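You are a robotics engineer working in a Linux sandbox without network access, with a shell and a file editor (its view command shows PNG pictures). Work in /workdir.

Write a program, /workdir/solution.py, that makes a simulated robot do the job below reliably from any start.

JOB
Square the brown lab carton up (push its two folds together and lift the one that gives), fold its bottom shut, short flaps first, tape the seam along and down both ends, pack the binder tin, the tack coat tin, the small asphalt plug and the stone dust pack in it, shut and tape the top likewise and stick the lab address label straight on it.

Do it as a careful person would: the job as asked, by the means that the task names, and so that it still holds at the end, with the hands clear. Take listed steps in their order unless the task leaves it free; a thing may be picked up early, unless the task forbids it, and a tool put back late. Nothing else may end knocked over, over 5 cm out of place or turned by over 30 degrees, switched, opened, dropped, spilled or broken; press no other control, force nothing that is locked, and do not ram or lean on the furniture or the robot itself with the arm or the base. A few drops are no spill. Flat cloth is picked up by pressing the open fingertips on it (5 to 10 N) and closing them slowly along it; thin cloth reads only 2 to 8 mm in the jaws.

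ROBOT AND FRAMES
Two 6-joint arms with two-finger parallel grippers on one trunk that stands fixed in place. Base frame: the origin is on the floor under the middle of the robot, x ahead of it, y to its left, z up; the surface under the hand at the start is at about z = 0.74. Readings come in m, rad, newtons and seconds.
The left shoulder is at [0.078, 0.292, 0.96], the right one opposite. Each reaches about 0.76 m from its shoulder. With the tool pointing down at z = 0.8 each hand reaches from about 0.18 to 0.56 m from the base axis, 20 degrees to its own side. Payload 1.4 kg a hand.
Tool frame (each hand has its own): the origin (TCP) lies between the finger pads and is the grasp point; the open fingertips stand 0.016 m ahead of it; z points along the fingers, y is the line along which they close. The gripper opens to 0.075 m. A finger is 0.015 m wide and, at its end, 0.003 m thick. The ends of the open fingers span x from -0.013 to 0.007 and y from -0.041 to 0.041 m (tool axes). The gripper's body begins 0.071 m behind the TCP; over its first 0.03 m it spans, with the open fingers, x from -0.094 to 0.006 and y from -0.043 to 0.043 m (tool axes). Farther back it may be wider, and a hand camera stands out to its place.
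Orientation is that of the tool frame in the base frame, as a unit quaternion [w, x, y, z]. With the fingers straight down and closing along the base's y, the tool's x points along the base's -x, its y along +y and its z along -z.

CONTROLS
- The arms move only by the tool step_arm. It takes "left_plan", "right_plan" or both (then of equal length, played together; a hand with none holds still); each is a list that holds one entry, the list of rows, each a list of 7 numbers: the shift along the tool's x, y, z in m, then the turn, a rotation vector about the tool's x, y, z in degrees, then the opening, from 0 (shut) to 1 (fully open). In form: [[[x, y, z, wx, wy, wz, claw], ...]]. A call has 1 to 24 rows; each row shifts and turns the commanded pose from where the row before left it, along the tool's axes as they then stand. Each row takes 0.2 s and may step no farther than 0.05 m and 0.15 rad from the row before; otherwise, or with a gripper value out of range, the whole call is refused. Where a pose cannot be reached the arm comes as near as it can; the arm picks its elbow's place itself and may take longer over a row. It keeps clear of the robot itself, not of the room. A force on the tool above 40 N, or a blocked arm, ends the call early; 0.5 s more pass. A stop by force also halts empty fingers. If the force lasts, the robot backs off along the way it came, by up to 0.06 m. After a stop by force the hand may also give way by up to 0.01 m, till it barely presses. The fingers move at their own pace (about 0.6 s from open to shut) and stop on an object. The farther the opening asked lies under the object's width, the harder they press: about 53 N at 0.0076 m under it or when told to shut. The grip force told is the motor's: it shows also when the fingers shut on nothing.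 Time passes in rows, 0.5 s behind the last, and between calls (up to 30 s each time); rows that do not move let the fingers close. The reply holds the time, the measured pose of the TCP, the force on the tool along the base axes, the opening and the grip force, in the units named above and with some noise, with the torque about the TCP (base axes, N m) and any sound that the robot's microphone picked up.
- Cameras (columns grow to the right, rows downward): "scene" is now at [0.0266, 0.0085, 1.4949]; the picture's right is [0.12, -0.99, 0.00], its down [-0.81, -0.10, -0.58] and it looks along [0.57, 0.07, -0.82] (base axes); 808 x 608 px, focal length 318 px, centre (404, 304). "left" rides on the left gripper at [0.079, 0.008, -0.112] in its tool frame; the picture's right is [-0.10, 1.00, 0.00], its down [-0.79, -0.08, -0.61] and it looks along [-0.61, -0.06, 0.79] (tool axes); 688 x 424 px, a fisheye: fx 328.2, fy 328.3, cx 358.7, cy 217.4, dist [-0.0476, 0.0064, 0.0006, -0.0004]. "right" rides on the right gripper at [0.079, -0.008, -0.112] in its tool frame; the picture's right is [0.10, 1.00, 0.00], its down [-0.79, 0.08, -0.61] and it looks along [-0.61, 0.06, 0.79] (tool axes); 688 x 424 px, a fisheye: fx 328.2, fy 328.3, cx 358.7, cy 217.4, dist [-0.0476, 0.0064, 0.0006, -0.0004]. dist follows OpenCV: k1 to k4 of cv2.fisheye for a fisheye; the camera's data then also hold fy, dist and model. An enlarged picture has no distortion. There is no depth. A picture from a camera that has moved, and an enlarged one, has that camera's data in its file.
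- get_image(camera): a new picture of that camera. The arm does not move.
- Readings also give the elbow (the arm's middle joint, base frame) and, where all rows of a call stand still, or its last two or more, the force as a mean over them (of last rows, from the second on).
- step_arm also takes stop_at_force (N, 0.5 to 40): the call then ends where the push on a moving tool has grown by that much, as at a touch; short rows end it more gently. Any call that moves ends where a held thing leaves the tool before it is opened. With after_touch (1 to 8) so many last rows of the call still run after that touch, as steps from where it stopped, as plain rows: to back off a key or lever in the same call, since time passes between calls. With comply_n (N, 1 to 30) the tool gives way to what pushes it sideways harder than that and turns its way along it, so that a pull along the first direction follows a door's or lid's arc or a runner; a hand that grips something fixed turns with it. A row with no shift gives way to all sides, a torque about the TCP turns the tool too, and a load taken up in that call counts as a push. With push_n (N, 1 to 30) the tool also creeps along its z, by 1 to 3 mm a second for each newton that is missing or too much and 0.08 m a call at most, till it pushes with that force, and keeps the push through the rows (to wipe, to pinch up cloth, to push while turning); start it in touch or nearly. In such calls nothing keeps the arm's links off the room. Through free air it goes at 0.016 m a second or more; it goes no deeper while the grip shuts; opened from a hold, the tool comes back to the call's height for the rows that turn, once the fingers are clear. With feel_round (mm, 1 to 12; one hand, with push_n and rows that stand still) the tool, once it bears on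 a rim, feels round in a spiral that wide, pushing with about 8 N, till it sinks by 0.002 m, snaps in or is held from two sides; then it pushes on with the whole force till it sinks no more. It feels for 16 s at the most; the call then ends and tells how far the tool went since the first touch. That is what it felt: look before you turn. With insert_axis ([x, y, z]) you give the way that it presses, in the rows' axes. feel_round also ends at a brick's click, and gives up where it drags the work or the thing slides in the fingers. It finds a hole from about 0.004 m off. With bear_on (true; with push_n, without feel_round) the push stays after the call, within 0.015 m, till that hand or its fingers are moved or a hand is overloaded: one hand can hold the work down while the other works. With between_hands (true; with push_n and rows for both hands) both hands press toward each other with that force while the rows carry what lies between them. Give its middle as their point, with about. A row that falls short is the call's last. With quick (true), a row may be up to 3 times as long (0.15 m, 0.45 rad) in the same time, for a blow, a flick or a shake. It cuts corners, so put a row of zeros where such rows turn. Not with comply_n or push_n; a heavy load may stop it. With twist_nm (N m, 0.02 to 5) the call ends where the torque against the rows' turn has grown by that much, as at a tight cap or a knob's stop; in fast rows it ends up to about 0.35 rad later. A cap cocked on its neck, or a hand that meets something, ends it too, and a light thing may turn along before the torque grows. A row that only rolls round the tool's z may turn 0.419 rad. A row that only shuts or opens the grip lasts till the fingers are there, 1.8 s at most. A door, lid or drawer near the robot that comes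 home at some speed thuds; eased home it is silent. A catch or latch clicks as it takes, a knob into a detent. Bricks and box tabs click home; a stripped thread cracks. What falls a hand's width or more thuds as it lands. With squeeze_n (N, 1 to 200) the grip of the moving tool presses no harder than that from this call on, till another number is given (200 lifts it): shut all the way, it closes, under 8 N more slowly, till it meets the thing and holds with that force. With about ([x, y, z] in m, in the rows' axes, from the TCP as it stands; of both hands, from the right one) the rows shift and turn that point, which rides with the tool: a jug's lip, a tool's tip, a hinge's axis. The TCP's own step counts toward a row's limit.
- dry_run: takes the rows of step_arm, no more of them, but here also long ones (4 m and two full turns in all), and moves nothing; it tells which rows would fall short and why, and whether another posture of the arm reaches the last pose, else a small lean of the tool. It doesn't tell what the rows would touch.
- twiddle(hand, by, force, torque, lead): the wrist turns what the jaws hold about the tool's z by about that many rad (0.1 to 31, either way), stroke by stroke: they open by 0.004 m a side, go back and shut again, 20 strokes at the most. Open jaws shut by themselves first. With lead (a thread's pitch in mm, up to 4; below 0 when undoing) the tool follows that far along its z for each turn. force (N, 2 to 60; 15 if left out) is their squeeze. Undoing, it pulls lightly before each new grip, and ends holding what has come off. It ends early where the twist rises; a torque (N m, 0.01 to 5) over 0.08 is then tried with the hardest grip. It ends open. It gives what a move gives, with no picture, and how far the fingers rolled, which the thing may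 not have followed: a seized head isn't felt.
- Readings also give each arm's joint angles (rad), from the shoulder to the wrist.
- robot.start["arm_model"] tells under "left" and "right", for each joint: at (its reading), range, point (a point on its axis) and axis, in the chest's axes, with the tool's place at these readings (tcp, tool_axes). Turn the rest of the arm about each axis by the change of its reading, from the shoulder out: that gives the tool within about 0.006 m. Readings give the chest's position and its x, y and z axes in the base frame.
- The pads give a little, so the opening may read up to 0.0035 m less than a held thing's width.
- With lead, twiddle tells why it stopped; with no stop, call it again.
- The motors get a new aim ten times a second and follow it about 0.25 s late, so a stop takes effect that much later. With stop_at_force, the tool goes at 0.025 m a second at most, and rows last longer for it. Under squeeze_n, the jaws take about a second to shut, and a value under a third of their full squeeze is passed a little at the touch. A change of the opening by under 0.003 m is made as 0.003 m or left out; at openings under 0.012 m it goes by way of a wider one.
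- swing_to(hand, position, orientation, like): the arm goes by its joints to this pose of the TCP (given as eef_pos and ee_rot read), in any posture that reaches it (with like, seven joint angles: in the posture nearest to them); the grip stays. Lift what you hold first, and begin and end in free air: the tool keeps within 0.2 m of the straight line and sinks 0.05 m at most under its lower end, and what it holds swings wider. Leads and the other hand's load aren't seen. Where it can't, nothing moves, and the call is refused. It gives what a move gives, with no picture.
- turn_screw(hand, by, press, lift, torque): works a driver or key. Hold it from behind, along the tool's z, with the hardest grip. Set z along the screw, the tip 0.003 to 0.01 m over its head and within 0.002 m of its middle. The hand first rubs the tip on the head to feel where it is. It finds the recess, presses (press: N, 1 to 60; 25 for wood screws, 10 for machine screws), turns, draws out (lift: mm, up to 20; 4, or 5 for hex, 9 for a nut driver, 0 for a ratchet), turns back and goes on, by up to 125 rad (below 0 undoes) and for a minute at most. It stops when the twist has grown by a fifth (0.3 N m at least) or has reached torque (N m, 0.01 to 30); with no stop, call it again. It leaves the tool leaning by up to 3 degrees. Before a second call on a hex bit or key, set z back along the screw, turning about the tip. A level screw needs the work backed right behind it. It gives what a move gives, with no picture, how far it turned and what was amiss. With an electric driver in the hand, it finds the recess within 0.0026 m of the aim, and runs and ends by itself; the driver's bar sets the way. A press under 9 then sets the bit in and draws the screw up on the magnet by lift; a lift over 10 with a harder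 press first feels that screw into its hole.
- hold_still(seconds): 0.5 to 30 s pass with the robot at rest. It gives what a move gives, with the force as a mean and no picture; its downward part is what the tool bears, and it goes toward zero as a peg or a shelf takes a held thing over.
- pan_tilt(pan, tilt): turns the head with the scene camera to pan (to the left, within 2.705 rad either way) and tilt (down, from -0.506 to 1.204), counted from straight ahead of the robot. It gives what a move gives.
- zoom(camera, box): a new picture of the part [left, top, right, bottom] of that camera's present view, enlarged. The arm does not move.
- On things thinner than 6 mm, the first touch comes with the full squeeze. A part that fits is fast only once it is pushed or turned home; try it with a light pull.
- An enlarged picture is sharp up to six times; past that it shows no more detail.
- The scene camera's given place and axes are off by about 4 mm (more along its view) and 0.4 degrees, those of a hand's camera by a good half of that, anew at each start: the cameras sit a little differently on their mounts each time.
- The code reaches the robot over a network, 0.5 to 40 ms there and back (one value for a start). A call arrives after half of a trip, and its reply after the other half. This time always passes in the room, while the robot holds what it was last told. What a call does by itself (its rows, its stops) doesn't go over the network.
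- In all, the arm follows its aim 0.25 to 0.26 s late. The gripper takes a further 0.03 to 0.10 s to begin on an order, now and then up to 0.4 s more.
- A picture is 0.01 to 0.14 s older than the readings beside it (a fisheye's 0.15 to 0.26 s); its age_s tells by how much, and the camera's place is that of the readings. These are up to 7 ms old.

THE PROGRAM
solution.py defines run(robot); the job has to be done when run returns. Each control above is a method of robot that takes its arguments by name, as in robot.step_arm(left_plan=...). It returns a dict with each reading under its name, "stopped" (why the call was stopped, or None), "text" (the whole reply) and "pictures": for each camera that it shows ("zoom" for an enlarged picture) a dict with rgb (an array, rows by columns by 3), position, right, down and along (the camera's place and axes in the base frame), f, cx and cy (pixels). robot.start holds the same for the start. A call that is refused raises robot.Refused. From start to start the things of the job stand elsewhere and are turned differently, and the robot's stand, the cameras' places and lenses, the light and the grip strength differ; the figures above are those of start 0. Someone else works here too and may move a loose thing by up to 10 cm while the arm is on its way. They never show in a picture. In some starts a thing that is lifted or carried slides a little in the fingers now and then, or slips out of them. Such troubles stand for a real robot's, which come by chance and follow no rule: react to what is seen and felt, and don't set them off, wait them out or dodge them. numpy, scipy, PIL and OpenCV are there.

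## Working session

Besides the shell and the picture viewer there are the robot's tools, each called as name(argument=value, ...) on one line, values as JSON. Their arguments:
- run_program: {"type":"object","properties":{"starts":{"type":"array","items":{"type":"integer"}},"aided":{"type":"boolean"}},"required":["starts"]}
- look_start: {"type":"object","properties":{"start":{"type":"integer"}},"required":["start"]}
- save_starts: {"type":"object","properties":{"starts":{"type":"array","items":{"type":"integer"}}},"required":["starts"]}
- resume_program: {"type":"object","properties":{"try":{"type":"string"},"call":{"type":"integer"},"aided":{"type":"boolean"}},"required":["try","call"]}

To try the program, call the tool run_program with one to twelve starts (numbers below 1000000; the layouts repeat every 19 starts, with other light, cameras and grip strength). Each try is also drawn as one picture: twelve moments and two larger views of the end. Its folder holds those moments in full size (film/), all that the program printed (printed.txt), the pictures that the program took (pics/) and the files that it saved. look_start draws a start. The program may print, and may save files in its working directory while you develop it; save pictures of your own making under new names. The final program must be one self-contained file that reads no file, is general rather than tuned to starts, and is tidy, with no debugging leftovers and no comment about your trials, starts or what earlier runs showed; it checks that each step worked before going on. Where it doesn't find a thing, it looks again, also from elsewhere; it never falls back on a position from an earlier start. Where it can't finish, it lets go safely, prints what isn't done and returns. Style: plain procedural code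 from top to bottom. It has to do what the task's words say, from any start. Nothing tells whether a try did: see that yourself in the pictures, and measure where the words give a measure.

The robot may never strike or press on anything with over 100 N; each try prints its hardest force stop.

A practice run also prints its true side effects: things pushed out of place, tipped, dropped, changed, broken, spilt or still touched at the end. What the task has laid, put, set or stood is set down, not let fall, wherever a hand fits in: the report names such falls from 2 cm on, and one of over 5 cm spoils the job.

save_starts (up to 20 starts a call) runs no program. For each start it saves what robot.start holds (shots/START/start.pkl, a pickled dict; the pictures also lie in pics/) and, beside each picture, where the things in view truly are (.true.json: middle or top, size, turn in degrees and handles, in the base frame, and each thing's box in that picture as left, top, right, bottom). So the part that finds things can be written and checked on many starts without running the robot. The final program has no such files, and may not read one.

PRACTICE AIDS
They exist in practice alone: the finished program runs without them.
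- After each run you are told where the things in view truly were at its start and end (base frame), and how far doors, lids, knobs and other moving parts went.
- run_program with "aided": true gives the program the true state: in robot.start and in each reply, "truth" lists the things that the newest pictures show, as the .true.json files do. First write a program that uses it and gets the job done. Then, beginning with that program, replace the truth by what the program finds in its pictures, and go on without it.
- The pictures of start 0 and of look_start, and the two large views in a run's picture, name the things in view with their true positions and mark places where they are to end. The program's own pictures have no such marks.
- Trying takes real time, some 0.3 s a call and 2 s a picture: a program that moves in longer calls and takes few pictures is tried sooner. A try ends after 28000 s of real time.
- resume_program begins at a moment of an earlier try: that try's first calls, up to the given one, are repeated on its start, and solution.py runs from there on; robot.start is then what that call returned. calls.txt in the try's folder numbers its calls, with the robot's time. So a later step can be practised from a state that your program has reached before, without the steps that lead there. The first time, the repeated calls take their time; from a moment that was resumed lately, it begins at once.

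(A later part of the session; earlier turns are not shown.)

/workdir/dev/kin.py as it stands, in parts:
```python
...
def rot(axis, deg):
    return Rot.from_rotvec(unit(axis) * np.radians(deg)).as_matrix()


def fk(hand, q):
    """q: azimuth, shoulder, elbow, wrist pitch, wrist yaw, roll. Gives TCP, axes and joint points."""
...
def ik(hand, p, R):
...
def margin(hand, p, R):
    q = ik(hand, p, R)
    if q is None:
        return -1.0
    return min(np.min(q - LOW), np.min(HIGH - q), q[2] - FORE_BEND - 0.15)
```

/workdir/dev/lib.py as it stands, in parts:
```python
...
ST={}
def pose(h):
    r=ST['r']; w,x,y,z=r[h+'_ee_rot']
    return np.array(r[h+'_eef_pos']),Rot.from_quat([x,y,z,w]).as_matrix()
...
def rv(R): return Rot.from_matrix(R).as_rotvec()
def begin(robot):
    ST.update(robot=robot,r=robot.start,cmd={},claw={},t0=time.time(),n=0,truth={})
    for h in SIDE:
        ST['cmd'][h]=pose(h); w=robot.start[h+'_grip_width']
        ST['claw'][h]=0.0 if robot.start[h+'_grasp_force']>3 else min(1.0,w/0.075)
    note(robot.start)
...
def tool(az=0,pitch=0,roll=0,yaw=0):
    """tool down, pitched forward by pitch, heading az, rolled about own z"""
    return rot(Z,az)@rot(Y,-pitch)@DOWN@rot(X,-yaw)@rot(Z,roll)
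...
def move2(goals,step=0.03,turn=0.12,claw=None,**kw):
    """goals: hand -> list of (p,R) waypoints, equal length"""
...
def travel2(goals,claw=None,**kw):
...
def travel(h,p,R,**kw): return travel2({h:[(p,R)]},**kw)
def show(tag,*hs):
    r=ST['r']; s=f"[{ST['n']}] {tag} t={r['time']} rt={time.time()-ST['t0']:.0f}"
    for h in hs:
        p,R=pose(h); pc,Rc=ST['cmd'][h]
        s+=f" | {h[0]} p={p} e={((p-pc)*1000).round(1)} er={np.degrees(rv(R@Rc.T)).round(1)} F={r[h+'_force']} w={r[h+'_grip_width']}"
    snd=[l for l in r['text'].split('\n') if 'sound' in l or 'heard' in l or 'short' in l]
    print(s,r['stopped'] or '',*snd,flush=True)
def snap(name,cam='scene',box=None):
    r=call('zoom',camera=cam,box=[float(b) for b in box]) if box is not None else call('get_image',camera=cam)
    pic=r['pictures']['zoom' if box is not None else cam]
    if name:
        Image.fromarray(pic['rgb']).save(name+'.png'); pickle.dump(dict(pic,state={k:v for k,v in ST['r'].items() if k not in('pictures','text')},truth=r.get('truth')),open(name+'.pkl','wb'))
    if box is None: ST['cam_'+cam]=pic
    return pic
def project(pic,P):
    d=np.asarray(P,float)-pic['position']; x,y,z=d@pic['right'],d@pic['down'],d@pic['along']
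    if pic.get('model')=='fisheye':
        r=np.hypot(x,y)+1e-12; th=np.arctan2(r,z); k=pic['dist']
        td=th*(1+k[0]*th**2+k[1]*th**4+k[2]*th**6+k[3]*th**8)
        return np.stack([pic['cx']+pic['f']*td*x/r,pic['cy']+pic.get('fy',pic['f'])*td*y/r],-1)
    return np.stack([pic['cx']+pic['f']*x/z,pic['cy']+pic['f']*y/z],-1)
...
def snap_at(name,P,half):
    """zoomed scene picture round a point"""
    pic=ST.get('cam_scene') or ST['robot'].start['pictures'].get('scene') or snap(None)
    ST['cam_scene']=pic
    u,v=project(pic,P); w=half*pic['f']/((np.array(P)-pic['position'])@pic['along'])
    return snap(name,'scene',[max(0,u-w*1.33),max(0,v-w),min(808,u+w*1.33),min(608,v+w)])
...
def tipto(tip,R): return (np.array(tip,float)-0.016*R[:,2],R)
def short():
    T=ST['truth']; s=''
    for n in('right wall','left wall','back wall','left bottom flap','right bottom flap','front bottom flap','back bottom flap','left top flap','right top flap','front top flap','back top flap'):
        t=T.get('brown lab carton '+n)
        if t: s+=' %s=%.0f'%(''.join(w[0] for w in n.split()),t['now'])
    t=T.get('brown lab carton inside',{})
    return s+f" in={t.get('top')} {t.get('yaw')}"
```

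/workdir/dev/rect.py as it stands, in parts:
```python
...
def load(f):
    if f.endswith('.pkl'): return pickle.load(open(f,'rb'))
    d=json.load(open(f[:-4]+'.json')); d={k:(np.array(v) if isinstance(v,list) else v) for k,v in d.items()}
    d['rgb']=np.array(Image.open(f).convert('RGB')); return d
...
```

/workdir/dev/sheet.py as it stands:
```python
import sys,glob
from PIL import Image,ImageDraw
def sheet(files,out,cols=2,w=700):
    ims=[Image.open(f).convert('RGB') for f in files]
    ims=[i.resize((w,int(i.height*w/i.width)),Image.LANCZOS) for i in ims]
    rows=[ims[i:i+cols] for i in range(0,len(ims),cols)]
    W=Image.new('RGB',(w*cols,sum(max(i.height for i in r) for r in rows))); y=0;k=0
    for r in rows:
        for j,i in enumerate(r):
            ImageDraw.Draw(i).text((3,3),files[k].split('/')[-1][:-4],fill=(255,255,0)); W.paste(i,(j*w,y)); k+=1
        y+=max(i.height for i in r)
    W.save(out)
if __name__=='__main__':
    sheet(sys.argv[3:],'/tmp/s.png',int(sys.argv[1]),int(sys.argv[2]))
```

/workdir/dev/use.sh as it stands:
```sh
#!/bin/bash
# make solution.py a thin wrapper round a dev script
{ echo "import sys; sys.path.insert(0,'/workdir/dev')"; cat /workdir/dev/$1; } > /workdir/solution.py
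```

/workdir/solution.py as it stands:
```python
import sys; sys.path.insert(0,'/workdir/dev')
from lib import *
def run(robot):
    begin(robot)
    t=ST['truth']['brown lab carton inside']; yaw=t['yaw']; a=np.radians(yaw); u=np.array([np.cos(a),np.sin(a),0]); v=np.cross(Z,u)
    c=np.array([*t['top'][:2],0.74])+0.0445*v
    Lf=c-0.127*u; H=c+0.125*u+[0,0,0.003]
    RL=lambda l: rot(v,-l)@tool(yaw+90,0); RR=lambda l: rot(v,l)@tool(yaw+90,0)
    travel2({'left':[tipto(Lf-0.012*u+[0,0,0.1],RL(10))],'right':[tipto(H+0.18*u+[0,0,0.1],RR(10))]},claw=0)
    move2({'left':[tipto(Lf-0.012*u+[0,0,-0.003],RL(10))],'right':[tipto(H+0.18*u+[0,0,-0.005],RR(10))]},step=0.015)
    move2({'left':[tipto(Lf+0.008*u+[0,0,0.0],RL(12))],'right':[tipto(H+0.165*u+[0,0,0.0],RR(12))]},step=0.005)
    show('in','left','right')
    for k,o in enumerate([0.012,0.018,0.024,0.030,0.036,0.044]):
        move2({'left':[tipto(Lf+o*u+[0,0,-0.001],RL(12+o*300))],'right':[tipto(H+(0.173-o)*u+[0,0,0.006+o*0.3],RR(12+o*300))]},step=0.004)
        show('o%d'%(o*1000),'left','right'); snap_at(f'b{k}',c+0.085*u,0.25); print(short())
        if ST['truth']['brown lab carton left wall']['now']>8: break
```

```bash
cd /workdir/dev; pip list 2>/dev/null | head -30; cat > e4.py <<'EOF'
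from lib import *
def run(robot):
    begin(robot)
    travel2({'left':[([0.22,0.5,1.0],tool(40))],'right':[([0.22,-0.5,1.0],tool(-40))]})
    P=np.array([0.42,-0.02,0.93]); snap(None)
    snap_at('bg',P,0.17); k=0
    for cl in (1,0):
      for az,pi,ro in [(40,55,0),(40,55,45),(40,55,90),(40,55,-45),(40,55,-90),(90,80,-100),(90,80,-70),(90,80,-20),(90,80,20),(90,80,70),(0,110,0),(0,110,60),(0,110,-30)]:
        R=tool(az,pi,ro); p=P+0.05*R[:,2]+0.03*R[:,0]+[0,0,0.02]
        if margin('right',p,R)<0.02: print('skip',az,pi,ro); continue
        travel('right',p,R,claw=cl); snap_at(f'v{cl}_{k}',P,0.17); k+=1
    travel('right',[0.3,-0.25,0.95],tool(0))
    t=ST['truth']['brown lab carton inside']; yaw=t['yaw']; a=np.radians(yaw); u=np.array([np.cos(a),np.sin(a),0]); v=np.cross(Z,u)
    c=np.array([*t['top'][:2],0.74])+0.0445*v
    R0=tool(yaw+90)
    travel2({'left':[tipto(c-0.08*u+[0,0,0.1],R0)],'right':[tipto(c+0.22*u+[0,0,0.1],R0)]},claw=0)
    move2({'left':[tipto(c-0.08*u+[0,0,0.0],R0)],'right':[tipto(c+0.22*u+[0,0,0.004],R0)]},step=0.015); show('press','left','right')
    d=-0.035*u+0.0*v
    move2({'left':[tipto(c-0.08*u+d+[0,0,0.0],R0)],'right':[tipto(c+0.22*u+d+[0,0,0.004],R0)]},step=0.008); show('drag','left','right')
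    move2({'left':[tipto(c-0.08*u+d+[0,0,0.05],R0)],'right':[tipto(c+0.22*u+d+[0,0,0.05],R0)]})
    snap('s'); t=ST['truth']['brown lab carton inside']; c1=np.array([*t['top'][:2],0.74])+0.0445*v; print('moved',c1-c,d,t['yaw']); c=c1
    Lf=c-0.127*u; H=c+0.125*u+[0,0,0.003]
    RL=lambda l: rot(v,-l)@tool(yaw+90,0); RR=lambda l: rot(v,l)@tool(yaw+90,0)
    travel2({'left':[tipto(Lf-0.012*u+[0,0,0.1],RL(10))],'right':[tipto(H+0.18*u+[0,0,0.1],RR(10))]},claw=0)
    move2({'left':[tipto(Lf-0.012*u+[0,0,-0.003],RL(10))],'right':[tipto(H+0.18*u+[0,0,-0.005],RR(10))]},step=0.015)
    move2({'left':[tipto(Lf+0.008*u+[0,0,0.0],RL(12))],'right':[tipto(H+0.165*u+[0,0,0.0],RR(12))]},step=0.005)
    show('in','left','right')
    for k,o in enumerate([0.012,0.018,0.024,0.030,0.036,0.044]):
        move2({'left':[tipto(Lf+o*u+[0,0,-0.001],RL(12+o*300))],'right':[tipto(H+(0.173-o)*u+[0,0,0.006+o*0.3],RR(12+o*300))]},step=0.004)
        show('o%d'%(o*1000),'left','right'); snap_at(f'b{k}',c+0.085*u,0.25); print(short())
        if ST['truth']['brown lab carton left wall']['now']>8: break
EOF
./use.sh e4.py
```

```text
(no output)
```

run_program(starts=[8], aided=true)

```text
start 8: the program ran to its end; ended at 76 s after 60 calls; force stops 0; side effects: lc carton right is still touched; lc carton left is still touched; picture: runs/009_start8/film.png
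truly, at the start (base frame, m): brown lab carton middle [0.309, 0.019, 0.742], turned -68.0 degrees; binder tin middle [0.521, 0.065, 0.758], turned 112.0 degrees; brown lab carton inside top [0.268, 0.002, 0.828], turned -68.0 degrees; tack coat tin middle [0.735, -0.369, 0.758], turned -139.0 degrees; small asphalt plug middle [0.556, -0.046, 0.759], turned 47.0 degrees; stone dust pack middle [0.498, 0.401, 0.757], turned -98.0 degrees; lab address label middle [0.254, 0.316, 0.815], turned -107.0 degrees; label feeder middle [0.279, 0.309, 0.777], turned -107.0 degrees; brown lab carton left top flap middle [0.377, 0.09, 0.749], turned to 0.0 degrees (shut 90.0, open 0.0); brown lab carton left wall middle [0.294, 0.056, 0.749], turned to 2.0 degrees (shut 90.0, open 0.0); brown lab carton front top flap middle [0.396, 0.054, 0.742], turned to 0.0 degrees (shut 90.0, open 0.0); brown lab carton front bottom flap middle [0.222, -0.016, 0.742], turned to 0.0 degrees (shut 90.0, open 0.0); brown lab carton back bottom flap middle [0.286, -0.174, 0.752], turned to 0.0 degrees (shut 90.0, open 0.0); brown lab carton left bottom flap middle [0.211, 0.023, 0.749], turned to 0.0 degrees (shut 90.0, open 0.0); brown lab carton back wall middle [0.373, -0.138, 0.752], turned to 178.0 degrees (shut 90.0, open 0.0); brown lab carton back top flap middle [0.46, -0.103, 0.752], turned to 0.0 degrees (shut 90.0, open 0.0)
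truly, at the end (base frame, m): brown lab carton middle [0.305, 0.036, 0.745], turned -68.0 degrees; binder tin middle [0.521, 0.065, 0.758], turned 112.0 degrees; brown lab carton inside top [0.263, 0.021, 0.831], turned -68.0 degrees; tack coat tin middle [0.735, -0.369, 0.758], turned -139.0 degrees; small asphalt plug middle [0.556, -0.046, 0.759], turned 47.0 degrees; stone dust pack middle [0.498, 0.401, 0.757], turned -98.0 degrees; lab address label middle [0.254, 0.316, 0.815], turned -107.0 degrees; brown lab carton left wall middle [0.29, 0.073, 0.751], turned to 2.0 degrees (shut 90.0, open 0.0); brown lab carton right wall middle [0.384, -0.159, 0.753], turned to 2.0 degrees (shut 90.0, open 0.0); red tape gun middle [0.42, -0.355, 0.769], turned 2.0 degrees; brown lab carton left bottom flap middle [0.206, 0.039, 0.751], turned to 0.0 degrees (shut 90.0, open 0.0); brown lab carton back wall middle [0.369, -0.122, 0.759], turned to 178.0 degrees (shut 90.0, open 0.0); brown lab carton left top flap middle [0.373, 0.107, 0.751], turned to 0.0 degrees (shut 90.0, open 0.0); brown lab carton right bottom flap middle [0.3, -0.193, 0.753], turned to -0.0 degrees (shut 90.0, open 0.0); brown lab carton front bottom flap middle [0.218, 0.0, 0.745], turned to 0.1 degrees (shut 90.0, open 0.0); label feeder middle [0.279, 0.309, 0.777], turned -107.0 degrees
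truly, parts that move: brown lab carton left top flap turns from 90 (shut) to 0 (open) degrees: 0 at the start, 0 to 0 on the way, 0 at the end; brown lab carton left wall turns from 90 (shut) to 0 (open) degrees: 2 at the start, 2 to 2 on the way, 2 at the end; brown lab carton front top flap turns from 90 (shut) to 0 (open) degrees: 0 at the start, 0 to 0 on the way, 0 at the end; brown lab carton front bottom flap turns from 90 (shut) to 0 (open) degrees: 0 at the start, 0 to 0.1 on the way, 0.1 at the end; brown lab carton back bottom flap turns from 90 (shut) to 0 (open) degrees: 0 at the start, 0 to 0 on the way, 0 at the end; brown lab carton left bottom flap turns from 90 (shut) to 0 (open) degrees: 0 at the start, 0 to 0 on the way, 0 at the end; brown lab carton back wall turns from 90 (shut) to 0 (open) degrees: 178 at the start, 178 to 178 on the way, 178 at the end; brown lab carton back top flap turns from 90 (shut) to 0 (open) degrees: 0 at the start, 0 to 0 on the way, 0 at the end
0.1102 0.7648] e=[  9.5 -15.1   8.8] er=[-3.5 -1.4  0.5] F=[2.2, -5.2, 3.4] w=0.0 | r p=[ 0.386  -0.1622  0.7692] e=[ 7.4 -9.3  9.2] er=[-2.5 -1.3  0.3] F=[2.1, -1.3, 2.5] w=0.0 
moved [-0.005  0.016  0.   ] [-0.0131  0.0325 -0.    ] -68.0
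[48] in t=68.9 rt=70 | l p=[0.2537 0.1537 0.761 ] e=[-4.7  5.6  5.3] er=[1.  1.  0.1] F=[-0.4, 0.4, 3.5] w=0.0 | r p=[ 0.418  -0.2406  0.7584] e=[ 3.9 -3.3 -0.3] er=[-0.7 -0.8  0.3] F=[-2.9, -1.1, 0.7] w=0.0 
[49] o12 t=70.0 rt=71 | l p=[0.2511 0.1535 0.7587] e=[-8.5  8.2  4.3] er=[2.7 1.8 0.2] F=[0.0, 1.0, 0.1] w=0.0 | r p=[ 0.418  -0.2402  0.7649] e=[ 5.  -5.7 -3.1] er=[-2.2 -1.1  0.1] F=[3.8, -1.1, -3.4] w=0.0 
 lw=2 bw=178 lbf=0 fbf=0 bbf=0 ltf=0 ftf=0 btf=0 in=[0.262, 0.019, 0.83] -68.0
[51] o18 t=71.2 rt=73 | l p=[0.2511 0.1537 0.7586] e=[-10.5  13.5   4.3] er=[3.8 2.6 0.1] F=[-1.4, 0.8, 3.8] w=0.0 | r p=[ 0.4177 -0.2404  0.7656] e=[  6.8 -11.   -4.1] er=[-2.7 -1.6  0.1] F=[-4.2, -1.5, 0.9] w=0.0 
 lw=2 bw=178 lbf=0 fbf=0 bbf=0 ltf=0 ftf=0 btf=0 in=[0.262, 0.02, 0.831] -68.0
[53] o24 t=72.2 rt=75 | l p=[0.2509 0.1533 0.7587] e=[-12.8  18.3   4.6] er=[5.5 3.3 0.1] F=[-0.9, 1.9, 2.7] w=0.0 | r p=[ 0.418  -0.2402  0.7676] e=[  9.1 -15.9  -3.7] er=[-4.  -2.1  0.4] F=[-5.0, -1.4, -0.1] w=0.0  left hand out of reach, approached as far as the arm can: row 1 (row 1: the arm would meet the robot's body; short by 0.003 m and 0.017 rad)
 lw=2 bw=178 lbf=0 fbf=0 bbf=0 ltf=0 ftf=0 btf=0 in=[0.262, 0.02, 0.831] -68.0
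[55] o30 t=73.5 rt=77 | l p=[0.2508 0.1533 0.7587] e=[-15.   23.4   4.8] er=[7.1 4.  0.1] F=[-1.3, 2.3, 2.7] w=0.0 | r p=[ 0.4187 -0.2394  0.7684] e=[ 11.9 -20.3  -4.5] er=[-5.1 -3.   0.5] F=[3.9, -2.3, -1.7] w=0.0 
 lw=2 bw=178 lbf=0 fbf=0 bbf=0 ltf=0 ftf=0 btf=0 in=[0.262, 0.02, 0.831] -68.0
[57] o36 t=74.7 rt=80 | l p=[0.2507 0.1534 0.7586] e=[-17.1  28.6   4.9] er=[8.8 4.7 0.1] F=[-1.1, 2.3, 2.5] w=0.0 | r p=[ 0.419  -0.2389  0.7692] e=[ 14.3 -24.9  -5.3] er=[-6.  -3.6  0.4] F=[0.5, -3.4, -0.4] w=0.0 
 lw=2 bw=178 lbf=0 fbf=0 bbf=0 ltf=0 ftf=0 btf=0 in=[0.262, 0.021, 0.832] -68.0
[59] o44 t=75.7 rt=82 | l p=[0.2506 0.1537 0.7585] e=[-20.   35.8   5. ] er=[11.1  5.6  0.1] F=[-1.2, 3.1, 3.1] w=0.0 | r p=[ 0.4201 -0.2377  0.7686] e=[ 18.1 -30.5  -8.1] er=[-7.7 -4.7  0.3] F=[5.8, -4.5, -0.7] w=0.0  left hand out of reach, approached as far as the arm can: row 1 (row 1: the arm would meet the robot's body; short by 0.004 m and 0.017 rad)
 lw=2 bw=178 lbf=0 fbf=0 bbf=0 ltf=0 ftf=0 btf=0 in=[0.263, 0.021, 0.831] -68.0
```

```bash
cd /workdir/dev; cat > carve.py <<'EOF'
from rect import *
import glob
d='/workdir/runs/009_start8/'
bg=load(d+'bg.pkl')['rgb'].astype(float)
res=0.002
xs=np.arange(-0.13,0.12,res); ys=np.arange(-0.09,0.09,res); zs=np.arange(-0.22,0.03,res)
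G=np.stack(np.meshgrid(xs,ys,zs,indexing='ij'),-1)
rows=[]
for cl in (1,0):
    miss=np.zeros(G.shape[:3],int); n=0
    for f in sorted(glob.glob(d+f'v{cl}_*.pkl')):
        pic=load(f); ST['r']=pic['state']; p,R=pose('right'); im=pic['rgb'].astype(float)
        g=im.mean(-1); sat=im.max(-1)-im.min(-1)
        fg=((g<88)&(sat<22))|(g>bg.mean(-1)*1.25)
        fg=cv2.morphologyEx(fg.astype(np.uint8),cv2.MORPH_CLOSE,np.ones((5,5)))>0
        uv=project(pic,p+G@R.T).astype(int); ok=(uv[...,0]>=0)&(uv[...,0]<im.shape[1])&(uv[...,1]>=0)&(uv[...,1]<im.shape[0])
        miss[ok]+=~fg[uv[ok][:,1],uv[ok][:,0]]; n+=1
    V=miss<=1; print(cl,n,V.sum()); np.save(f'vox{cl}.npy',V)
    for z in (0.012,0.004,-0.01,-0.02,-0.03,-0.04,-0.046,-0.05,-0.056,-0.062,-0.07,-0.08,-0.09,-0.1,-0.12,-0.14):
        k=np.argmin(abs(zs-z)); i,j=np.nonzero(V[:,:,k])
        if len(i): print(f'  z={z}: x {xs[i.min()]:.3f}..{xs[i.max()]:.3f} y {ys[j.min()]:.3f}..{ys[j.max()]:.3f}')
    def dep(A,ax): 
        return (A.sum(ax)>0)*(60+np.clip(A.sum(ax)*5,0,190))
    ims=[dep(V,1).T,dep(V,0).T,dep(V[:,:,zs>-0.075],2).T]
    ims=[np.pad(i,((0,126-i.shape[0]),(0,2))) for i in ims]
    rows.append(np.hstack(ims))
im=Image.fromarray(np.vstack(rows).astype(np.uint8)); im=im.resize((im.width*4,im.height*4),Image.NEAREST); im.save('/tmp/v.png')
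EOF
python3 carve.py; cd ../runs/009_start8; python3 ../../dev/sheet.py 3 500 b5.png v1_2.png v0_14.png v1_7.png v0_20.png v1_10.png
```

```text
1 9 216691
  z=0.012: x -0.010..0.042 y -0.034..0.042
  z=0.004: x -0.026..0.010 y -0.042..0.044
  z=-0.01: x -0.054..0.014 y -0.046..0.052
  z=-0.02: x -0.056..0.050 y -0.052..0.058
  z=-0.03: x -0.068..0.046 y -0.074..0.060
  z=-0.04: x -0.094..0.040 y -0.084..0.064
  z=-0.046: x -0.096..0.036 y -0.090..0.068
  z=-0.05: x -0.098..0.036 y -0.090..0.068
  z=-0.056: x -0.108..0.034 y -0.074..0.068
  z=-0.062: x -0.112..0.030 y -0.066..0.068
  z=-0.07: x -0.092..0.026 y -0.066..0.064
  z=-0.08: x -0.096..0.022 y -0.064..0.064
  z=-0.09: x -0.096..0.018 y -0.044..0.064
  z=-0.1: x -0.102..0.018 y -0.060..0.048
  z=-0.12: x -0.078..0.102 y -0.046..0.044
  z=-0.14: x -0.124..0.008 y -0.078..0.034
0 9 181041
  z=0.004: x -0.008..0.010 y -0.004..0.008
  z=-0.01: x -0.026..0.014 y -0.014..0.014
  z=-0.02: x -0.050..0.030 y -0.028..0.018
  z=-0.03: x -0.064..0.016 y -0.032..0.022
  z=-0.04: x -0.074..0.016 y -0.040..0.026
  z=-0.046: x -0.096..0.036 y -0.072..0.048
  z=-0.05: x -0.096..0.032 y -0.070..0.032
  z=-0.056: x -0.098..0.028 y -0.070..0.044
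  z=-0.062: x -0.094..0.026 y -0.056..0.046
  z=-0.07: x -0.100..0.026 y -0.056..0.044
  z=-0.08: x -0.100..0.022 y -0.062..0.046
  z=-0.09: x -0.098..0.020 y -0.042..0.050
  z=-0.1: x -0.102..0.018 y -0.048..0.046
  z=-0.12: x -0.078..0.102 y -0.046..0.042
  z=-0.14: x -0.124..0.008 y -0.080..0.036Traceback (most recent call last):
  File "/workdir/runs/009_start8/../../dev/sheet.py", line 14, in <module>
    sheet(sys.argv[3:],'/tmp/s.png',int(sys.argv[1]),int(sys.argv[2]))
    ~~~~~^^^^^^^^^^^^^^^^^^^^^^^^^^^^^^^^^^^^^^^^^^^^^^^^^^^^^^^^^^^^^
  File "/workdir/runs/009_start8/../../dev/sheet.py", line 4, in sheet
    ims=[Image.open(f).convert('RGB') for f in files]
         ~~~~~~~~~~^^^
    fp = builtins.open(filename, "rb")
FileNotFoundError: [Errno 2] No such file or directory: 'v0_20.png'
```

View /tmp/v.png

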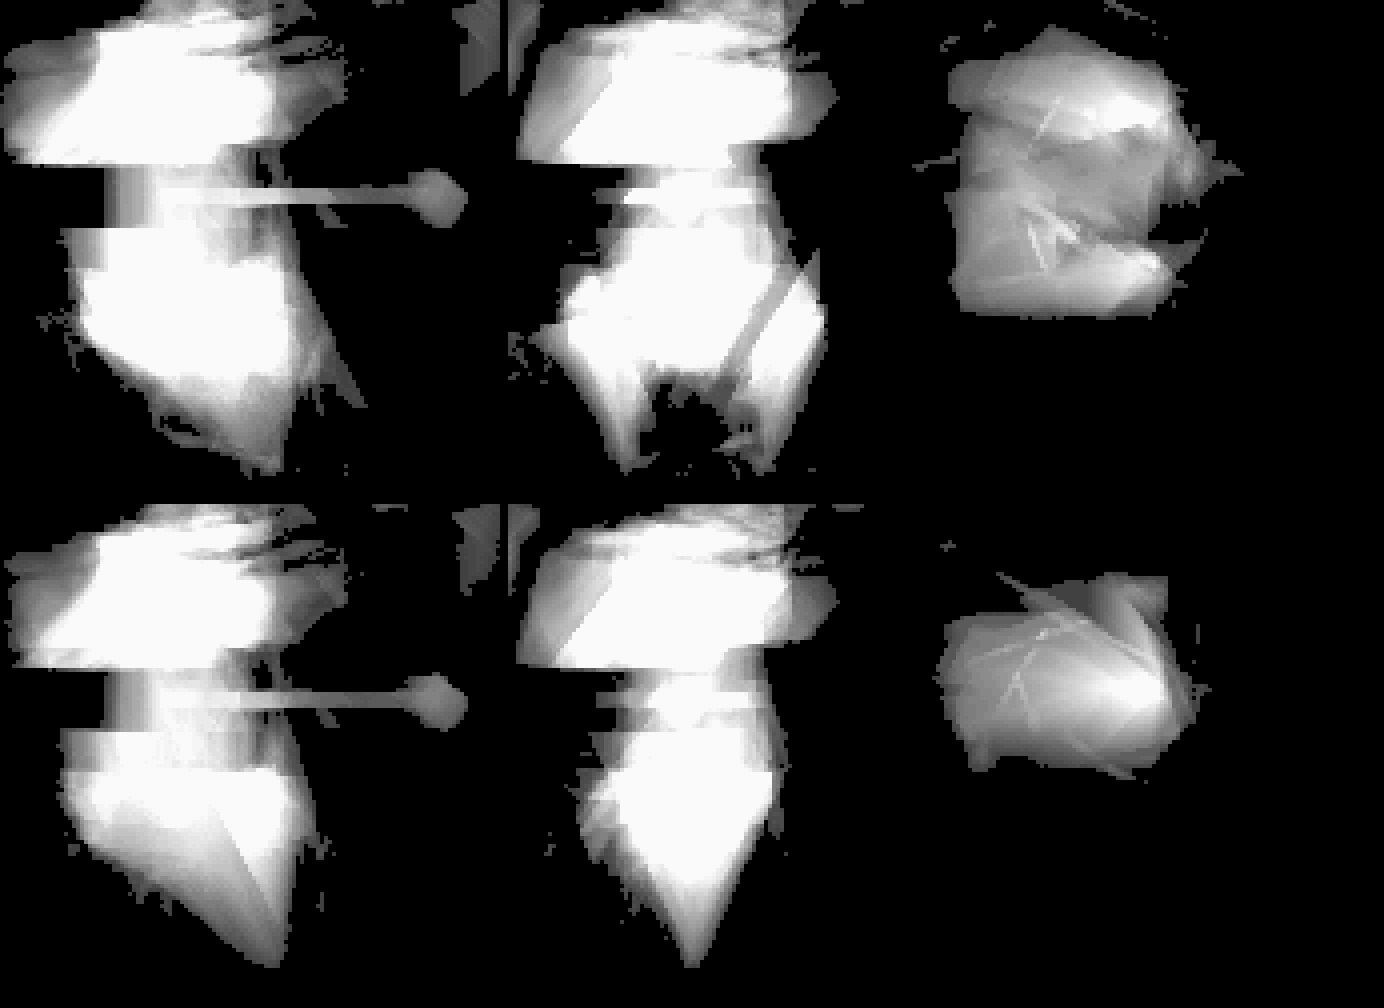

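View /tmp/s.png

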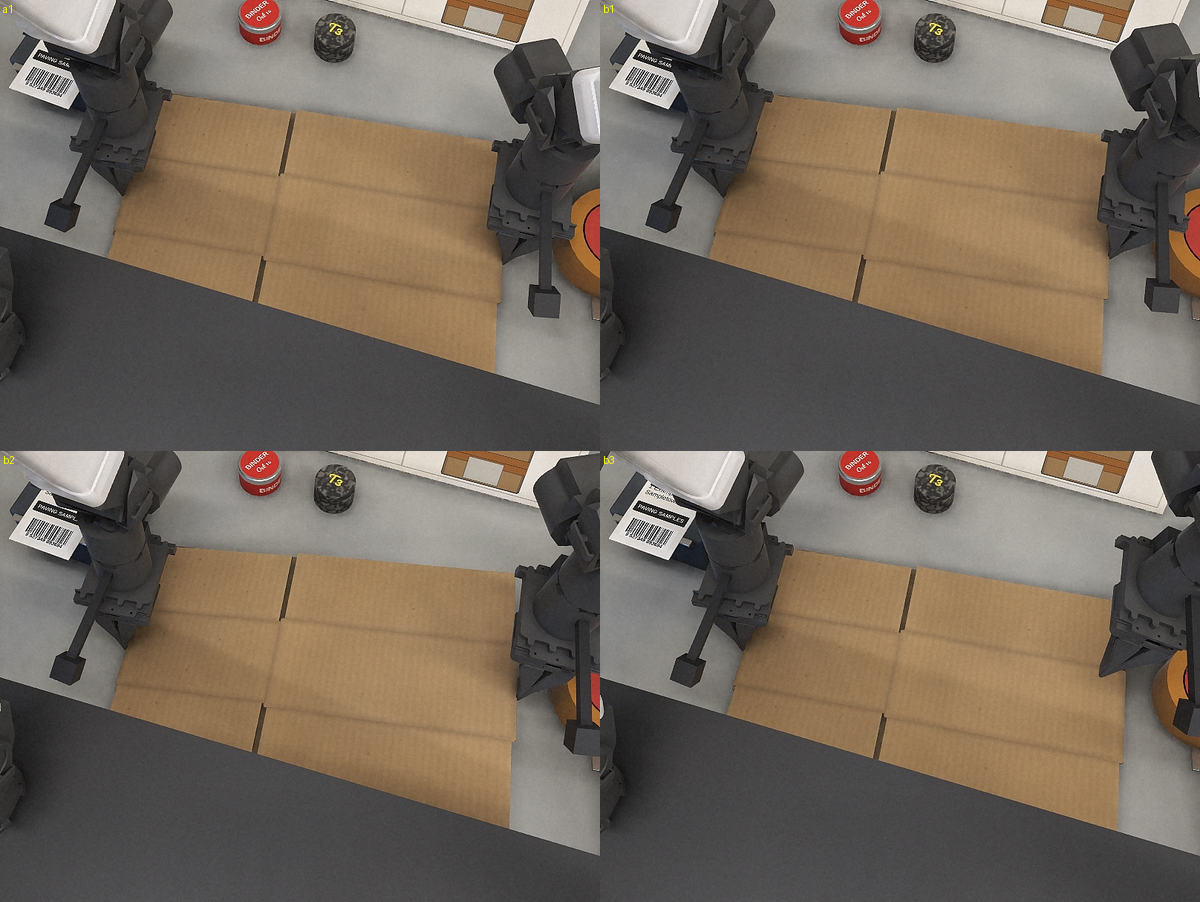

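```bash
cd /workdir/dev; cat >> lib.py <<'EOF'
KP=np.array([80,80,80,10,10,10.])
def jac(h,q):
    p,R,_=fk(h,q); J=np.zeros((6,6))
    for i in range(6):
        d=q.copy(); d[i]+=1e-5; p1,R1,_=fk(h,d); J[:3,i]=(p1-p)/1e-5; J[3:,i]=rv(R1@R.T)/1e-5
    return J
def loaded(h,p,R,F,at=None,M=None):
    """commanded pose that makes the hand at (p,R) push with force F at the point at"""
    q=ik(h,p,R); at=p+0.016*R[:,2] if at is None else at
    W=np.r_[F,np.cross(at-p,F)+(0 if M is None else M)]
    return fk(h,q+jac(h,q).T@W/KP)[:2]
def joints(tag,h):
    q=ik(h,*pose(h)); qc=ik(h,*ST['cmd'][h]); r=ST['r']
    tau=jac(h,q).T@np.r_[r[h+'_force'],r[h+'_wrist_torque']]
    print('   ',tag,h,'dq',(q-qc).round(3),'tau',tau.round(2),'k',(tau/(q-qc)).round(0))
EOF
cat > e5.py <<'EOF'
from lib import *
def run(robot):
    begin(robot)
    t=ST['truth']['brown lab carton inside']; yaw=t['yaw']; a=np.radians(yaw); u=np.array([np.cos(a),np.sin(a),0]); v=np.cross(Z,u)
    c=np.array([*t['top'][:2],0.74])+0.0445*v
    R0=tool(yaw+90)
    travel2({'left':[tipto(c-0.08*u+[0,0,0.1],R0)],'right':[tipto(c+0.22*u+[0,0,0.1],R0)]},claw=0)
    move2({'left':[tipto(c-0.08*u+[0,0,0.0],R0)],'right':[tipto(c+0.22*u+[0,0,0.004],R0)]},step=0.015)
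    d=-0.06*u+0.0*v
    move2({'left':[tipto(c-0.08*u+d+[0,0,0.0],R0)],'right':[tipto(c+0.22*u+d+[0,0,0.004],R0)]},step=0.008); show('drag','left','right'); joints('','left'); joints('','right')
    move2({'left':[tipto(c-0.08*u+d+[0,0,0.05],R0)],'right':[tipto(c+0.22*u+d+[0,0,0.05],R0)]})
    snap('s'); t=ST['truth']['brown lab carton inside']; c1=np.array([*t['top'][:2],0.74])+0.0445*v; print('moved',c1-c,d,t['yaw']); c=c1
    Lf=c-0.127*u; H=c+0.125*u+[0,0,0.003]
    RL=lambda l: rot(v,-l)@tool(yaw+90,0); RR=lambda l: rot(v,l)@tool(yaw+90,0)
    travel2({'left':[tipto(Lf-0.012*u+[0,0,0.1],RL(10))],'right':[tipto(H+0.18*u+[0,0,0.1],RR(20))]},claw=0)
    move2({'left':[tipto(Lf-0.012*u+[0,0,-0.003],RL(10))],'right':[tipto(H+0.18*u+[0,0,-0.005],RR(20))]},step=0.015)
    for k,F in enumerate([2,8,14,20,26,32]):
        move2({'left':[loaded('left',*tipto(Lf-0.003*u+[0,0,-0.001],RL(10)),F*u)],'right':[loaded('right',*tipto(H+0.174*u+[0,0,0.002],RR(20)),-F*u+0.5*Z)]},step=0.004)
        show('F%d'%F,'left','right'); joints('','left'); joints('','right'); snap_at(f'b{k}',c+0.085*u,0.25); print(short())
        if ST['truth']['brown lab carton left wall']['now']>8 or ST['r']['stopped']: break
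EOF
./use.sh e5.py
```

```text
(no output)
```

run_program(starts=[7], aided=true)

```text
start 7: the program ran to its end; ended at 27 s after 19 calls; force stops 0; side effects: lc carton right is still touched; picture: runs/010_start7/film.png
truly, at the start (base frame, m): brown lab carton middle [0.359, 0.018, 0.742], turned -74.0 degrees; binder tin middle [0.655, 0.188, 0.758], turned -65.0 degrees; brown lab carton inside top [0.316, 0.006, 0.828], turned -74.0 degrees; tack coat tin middle [0.535, -0.553, 0.758], turned 60.0 degrees; small asphalt plug middle [0.681, -0.452, 0.759], turned 163.0 degrees; stone dust pack middle [0.707, 0.271, 0.757], turned 6.0 degrees; lab address label middle [0.426, 0.268, 0.815], turned -97.0 degrees; red tape gun middle [0.426, -0.363, 0.769], turned 9.0 degrees; label feeder middle [0.451, 0.265, 0.777], turned -97.0 degrees; brown lab carton right bottom flap middle [0.33, -0.209, 0.745], turned to -0.0 degrees (shut 90.0, open 0.0); brown lab carton back bottom flap middle [0.315, -0.171, 0.752], turned to 0.0 degrees (shut 90.0, open 0.0); brown lab carton right wall middle [0.417, -0.184, 0.745], turned to 2.0 degrees (shut 90.0, open 0.0); brown lab carton back wall middle [0.406, -0.146, 0.752], turned to 178.0 degrees (shut 90.0, open 0.0)
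truly, at the end (base frame, m): brown lab carton middle [0.333, 0.128, 0.755], turned -90.0 degrees; binder tin middle [0.655, 0.188, 0.758], turned -65.0 degrees; brown lab carton inside top [0.288, 0.137, 0.841], turned -90.0 degrees; tack coat tin middle [0.535, -0.553, 0.758], turned 60.0 degrees; small asphalt plug middle [0.681, -0.452, 0.759], turned 163.0 degrees; stone dust pack middle [0.707, 0.271, 0.757], turned 6.0 degrees; lab address label middle [0.433, 0.31, 0.815], turned -90.0 degrees; brown lab carton right wall middle [0.332, -0.08, 0.779], turned to 2.1 degrees (shut 90.0, open 0.0); brown lab carton front top flap middle [0.427, 0.128, 0.754], turned to -0.2 degrees (shut 90.0, open 0.0); brown lab carton back top flap middle [0.426, -0.04, 0.782], turned to 0.0 degrees (shut 90.0, open 0.0); brown lab carton back wall middle [0.332, -0.04, 0.782], turned to 177.9 degrees (shut 90.0, open 0.0); brown lab carton right bottom flap middle [0.242, -0.08, 0.779], turned to -0.0 degrees (shut 90.0, open 0.0); brown lab carton left top flap middle [0.423, 0.169, 0.757], turned to 0.6 degrees (shut 90.0, open 0.0); brown lab carton left wall middle [0.333, 0.169, 0.757], turned to 2.1 degrees (shut 90.0, open 0.0); brown lab carton back bottom flap middle [0.238, -0.039, 0.782], turned to 0.0 degrees (shut 90.0, open 0.0); brown lab carton front bottom flap middle [0.239, 0.129, 0.755], turned to 0.0 degrees (shut 90.0, open 0.0)
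truly, parts that move: brown lab carton right bottom flap turns from 90 (shut) to 0 (open) degrees: -0 at the start, -0 to -0 on the way, -0 at the end; brown lab carton back bottom flap turns from 90 (shut) to 0 (open) degrees: 0 at the start, 0 to 0 on the way, 0 at the end; brown lab carton right wall turns from 90 (shut) to 0 (open) degrees: 2 at the start, 2 to 2.1 on the way, 2.1 at the end; brown lab carton back wall turns from 90 (shut) to 0 (open) degrees: 178 at the start, 177.9 to 178 on the way, 177.9 at the end; brown lab carton left wall turns from 90 (shut) to 0 (open) degrees: 2 at the start, 2 to 2.1 on the way, 2.1 at the end; brown lab carton left bottom flap turns from 90 (shut) to 0 (open) degrees: 0 at the start, 0 to 0 on the way, 0 at the end; brown lab carton left top flap turns from 90 (shut) to 0 (open) degrees: 0 at the start, 0 to 0.6 on the way, 0.6 at the end; brown lab carton back top flap turns from 90 (shut) to 0 (open) degrees: 0 at the start, 0 to 0 on the way, 0 at the end
01  0.012 -0.111 -0.023] tau [-1.93  0.59  1.22  0.77 -1.08 -0.18] k [ 62. 153. 956.  62.  10.   8.]
 rw=2 lw=2 bw=178 lbf=0 rbf=-0 fbf=0 bbf=0 ltf=0 ftf=0 btf=0 in=[0.301, 0.048, 0.83] -78.0
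[12] F14 t=18.5 rt=29 | l p=[0.3561 0.1238 0.7852] e=[-2.6  2.5  1.5] er=[0.4 0.7 0.4] F=[-1.2, 0.5, 1.1] w=0.0 | r p=[ 0.3999 -0.228   0.7656] e=[ -3.  -50.4 -12.8] er=[-11.    0.2   1.5] F=[0.5, -11.3, 1.9] w=0.0 
     left dq [ 0.004 -0.01   0.004  0.018  0.004 -0.003] tau [-0.01 -0.03  0.41  0.34 -0.08 -0.07] k [ -4.   3. 114.  19. -23.  22.]
     right dq [-0.051  0.004  0.     0.034 -0.202 -0.04 ] tau [-3.85 -0.54 -0.12  0.26 -2.09 -0.34] k [  75. -120. -780.    8.   10.    9.]
 rw=2 lw=2 bw=178 lbf=0 rbf=-0 fbf=0 bbf=0 ltf=0 ftf=0 btf=0 in=[0.296, 0.055, 0.831] -80.0
[14] F20 t=21.2 rt=38 | l p=[0.3726 0.0997 0.8009] e=[-0.7  3.2 -1.2] er=[0.2 0.1 0.2] F=[0.0, 0.8, 0.1] w=0.0 | r p=[ 0.3772 -0.2173  0.7719] e=[-12.2 -63.1 -17.2] er=[-14.4   1.5   3.3] F=[-2.3, -15.2, 0.6] w=0.0 
     left dq [ 0.007 -0.002  0.007 -0.     0.002  0.006] tau [0.23 0.02 0.09 0.06 0.17 0.08] k [  34.  -11.   13. -146.  113.   13.]
     right dq [-0.06   0.003  0.013  0.066 -0.27  -0.054] tau [-4.49  0.41  1.1   0.72 -2.76 -0.61] k [ 75. 164.  85.  11.  10.  11.]
 rw=2 lw=2 bw=178 lbf=0 rbf=-0 fbf=0 bbf=0 ltf=0 ftf=0 btf=0 in=[0.288, 0.072, 0.834] -84.0
[16] F26 t=23.9 rt=46 | l p=[0.3837 0.0749 0.8205] e=[-0.9  1.9 -2.8] er=[ 0.6  0.3 -0.1] F=[7.1, -0.4, -2.3] w=0.0 | r p=[ 0.3579 -0.1888  0.784 ] e=[-18.7 -56.4 -17.5] er=[-13.8   3.    3.8] F=[-1.5, -13.9, 0.2] w=0.0 
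     left dq [ 0.001  0.005 -0.001  0.009  0.006  0.007] tau [ 1.47 -0.07 -1.96 -1.1   0.92  0.04] k [1184.  -16. 1809. -126.  144.    6.]
     right dq [-0.052  0.005  0.017  0.092 -0.258 -0.044] tau [-3.83  0.49  1.02  0.61 -2.48 -0.5 ] k [74. 89. 62.  7. 10. 11.]
 rw=2 lw=2 bw=178 lbf=0 rbf=-0 fbf=0 bbf=0 ltf=0 ftf=-0 btf=0 in=[0.288, 0.109, 0.837] -87.0
[18] F32 t=26.6 rt=55 | l p=[0.3912 0.0535 0.8428] e=[-1.2  2.4 -4. ] er=[0.4 0.5 0.1] F=[-2.8, 1.5, 1.9] w=0.0 | r p=[ 0.3438 -0.1665  0.7971] e=[-20.9 -54.4 -18.2] er=[-13.2   3.2   4.5] F=[-4.3, -14.6, 0.1] w=0.0 
     left dq [0.003 0.006 0.004 0.003 0.003 0.004] tau [-0.18 -0.24  0.73  0.49 -0.29 -0.05] k [-54. -37. 205. 162. -96. -13.]
     right dq [-0.053  0.006  0.019  0.107 -0.252 -0.055] tau [-3.38  0.98  2.01  1.07 -2.54 -0.55] k [ 63. 163. 106.  10.  10.  10.]
 rw=2 lw=2 bw=178 lbf=0 rbf=-0 fbf=0 bbf=0 ltf=1 ftf=-0 btf=0 in=[0.288, 0.137, 0.841] -90.0
```

```bash
cd /workdir/runs/010_start7; sed -n 4,13p printed.txt | cut -c1-230; python3 ../../dev/sheet.py 2 600 b0.png b1.png
```

```text
moved [-0.008  0.036  0.   ] [-0.0165  0.0577 -0.    ] -76.0
[8] F2 t=13.2 rt=14 | l p=[0.3222 0.1773 0.7692] e=[ 0.9  4.2 11.6] er=[ 0.5 -0.4  0.3] F=[-5.0, 1.2, 13.7] w=0.0 | r p=[ 0.4297 -0.2349  0.7587] e=[-0.5 -6.  -4.3] er=[-1.   0.1 -0.1] F=[7.0, -2.2, -5.4] w=0.0 
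     left dq [ 0.009 -0.044 -0.001  0.041  0.01   0.005] tau [-0.03 -3.45 -0.7   0.51  0.33 -0.01] k [ -3.  78. 726.  13.  34.  -3.]
     right dq [-0.008  0.007  0.003 -0.006 -0.018 -0.004] tau [-1.21  0.42 -1.82 -2.02 -0.56 -0.35] k [ 150.   61. -527.  318.   32.   85.]
 rw=2 lw=2 bw=178 lbf=0 rbf=-0 fbf=0 bbf=0 ltf=0 ftf=0 btf=0 in=[0.307, 0.043, 0.829] -76.0
[10] F8 t=15.8 rt=21 | l p=[0.3252 0.1705 0.7712] e=[-16.   23.5   2.5] er=[5.7 3.9 3.2] F=[-6.9, 6.3, 13.8] w=0.0 | r p=[ 0.4156 -0.2321  0.7622] e=[ -1.  -29.5  -7.5] er=[-6.1  0.1  0.4] F=[-3.3, -6.0, 0.2] w=0.0 
     left dq [ 0.021 -0.035  0.012  0.112  0.082 -0.021] tau [ 1.62 -3.27  0.24  0.88  0.99 -0.26] k [78. 93. 20.  8. 12. 12.]
     right dq [-0.031  0.004  0.001  0.012 -0.111 -0.023] tau [-1.93  0.59  1.22  0.77 -1.08 -0.18] k [ 62. 153. 956.  62.  10.   8.]
 rw=2 lw=2 bw=178 lbf=0 rbf=-0 fbf=0 bbf=0 ltf=0 ftf=0 btf=0 in=[0.301, 0.048, 0.83] -78.0
[12] F14 t=18.5 rt=29 | l p=[0.3561 0.1238 0.7852] e=[-2.6  2.5  1.5] er=[0.4 0.7 0.4] F=[-1.2, 0.5, 1.1] w=0.0 | r p=[ 0.3999 -0.228   0.7656] e=[ -3.  -50.4 -12.8] er=[-11.    0.2   1.5] F=[0.5, -11.3, 1.9] w=0.0 
```

View /tmp/s.png

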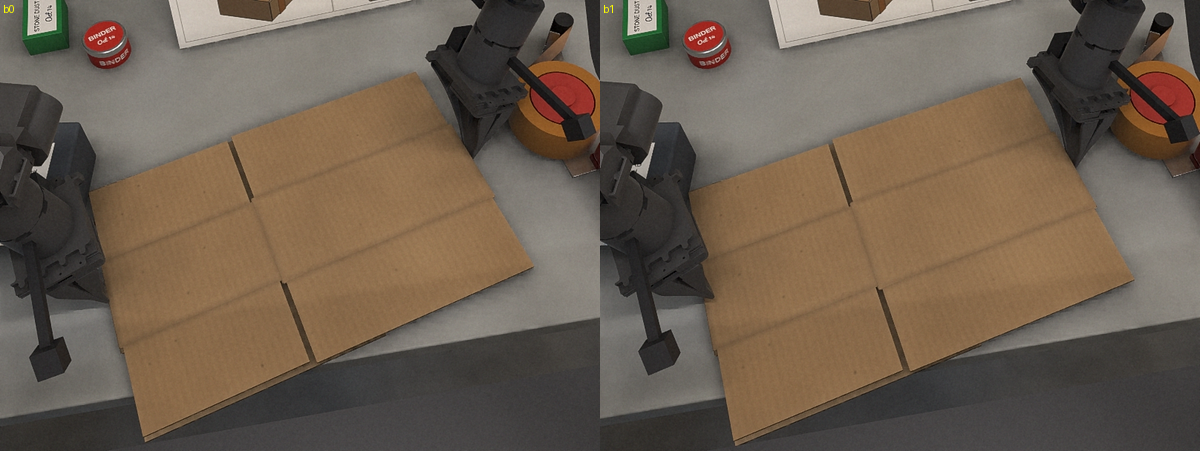

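```bash
cd /workdir/dev; cat > e5.py <<'EOF'
from lib import *
def run(robot):
    begin(robot)
    t=ST['truth']['brown lab carton inside']; yaw=t['yaw']; a=np.radians(yaw); u=np.array([np.cos(a),np.sin(a),0]); v=np.cross(Z,u)
    c=np.array([*t['top'][:2],0.74])+0.0445*v
    R0=tool(yaw+90)
    travel2({'left':[tipto(c-0.08*u+[0,0,0.1],R0)],'right':[tipto(c+0.22*u+[0,0,0.1],R0)]},claw=0)
    move2({'left':[tipto(c-0.08*u+[0,0,0.0],R0)],'right':[tipto(c+0.22*u+[0,0,0.004],R0)]},step=0.015)
    d=-0.05*u+0.03*v
    move2({'left':[tipto(c-0.08*u+d+[0,0,0.0],R0)],'right':[tipto(c+0.22*u+d+[0,0,0.004],R0)]},step=0.008)
    move2({'left':[tipto(c-0.08*u+d+[0,0,0.05],R0)],'right':[tipto(c+0.22*u+d+[0,0,0.05],R0)]})
    snap(None); t=ST['truth']['brown lab carton inside']; yaw=t['yaw']; a=np.radians(yaw); u=np.array([np.cos(a),np.sin(a),0]); v=np.cross(Z,u)
    c1=np.array([*t['top'][:2],0.74])+0.0445*v; print('moved',c1-c,d,t['yaw']); c=c1
    Lf=c-0.127*u; H=c+0.125*u+[0,0,0.003]
    RL=lambda l: rot(v,-l)@tool(yaw+90,0); RR=lambda l: rot(v,l)@tool(yaw+90,0)
    travel2({'left':[tipto(Lf-0.012*u+[0,0,0.1],RL(12))],'right':[tipto(H+0.18*u+[0,0,0.1],RR(22))]},claw=0)
    move2({'left':[tipto(Lf-0.012*u+[0,0,-0.006],RL(12))],'right':[tipto(H+0.18*u+[0,0,-0.007],RR(22))]},step=0.015); show('down','left','right')
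    for k,F in enumerate([2,10,18,24,30,36]):
        move2({'left':[loaded('left',*tipto(Lf-0.003*u,RL(12)),F*u-4*Z)],'right':[loaded('right',*tipto(H+0.174*u+[0,0,0.0],RR(22)),-F*u)]},step=0.006)
        show('F%d'%F,'left','right'); snap_at(f'b{k}',c+0.085*u,0.25); print(short(),ST['truth']['brown lab carton left wall']['now'])
        if ST['truth']['brown lab carton left wall']['now']>8 or ST['r']['stopped'] or np.linalg.norm(pose('left')[0]-ST['cmd']['left'][0])<0.002*F-0.005: break
EOF
./use.sh e5.py
```

```text
(no output)
```

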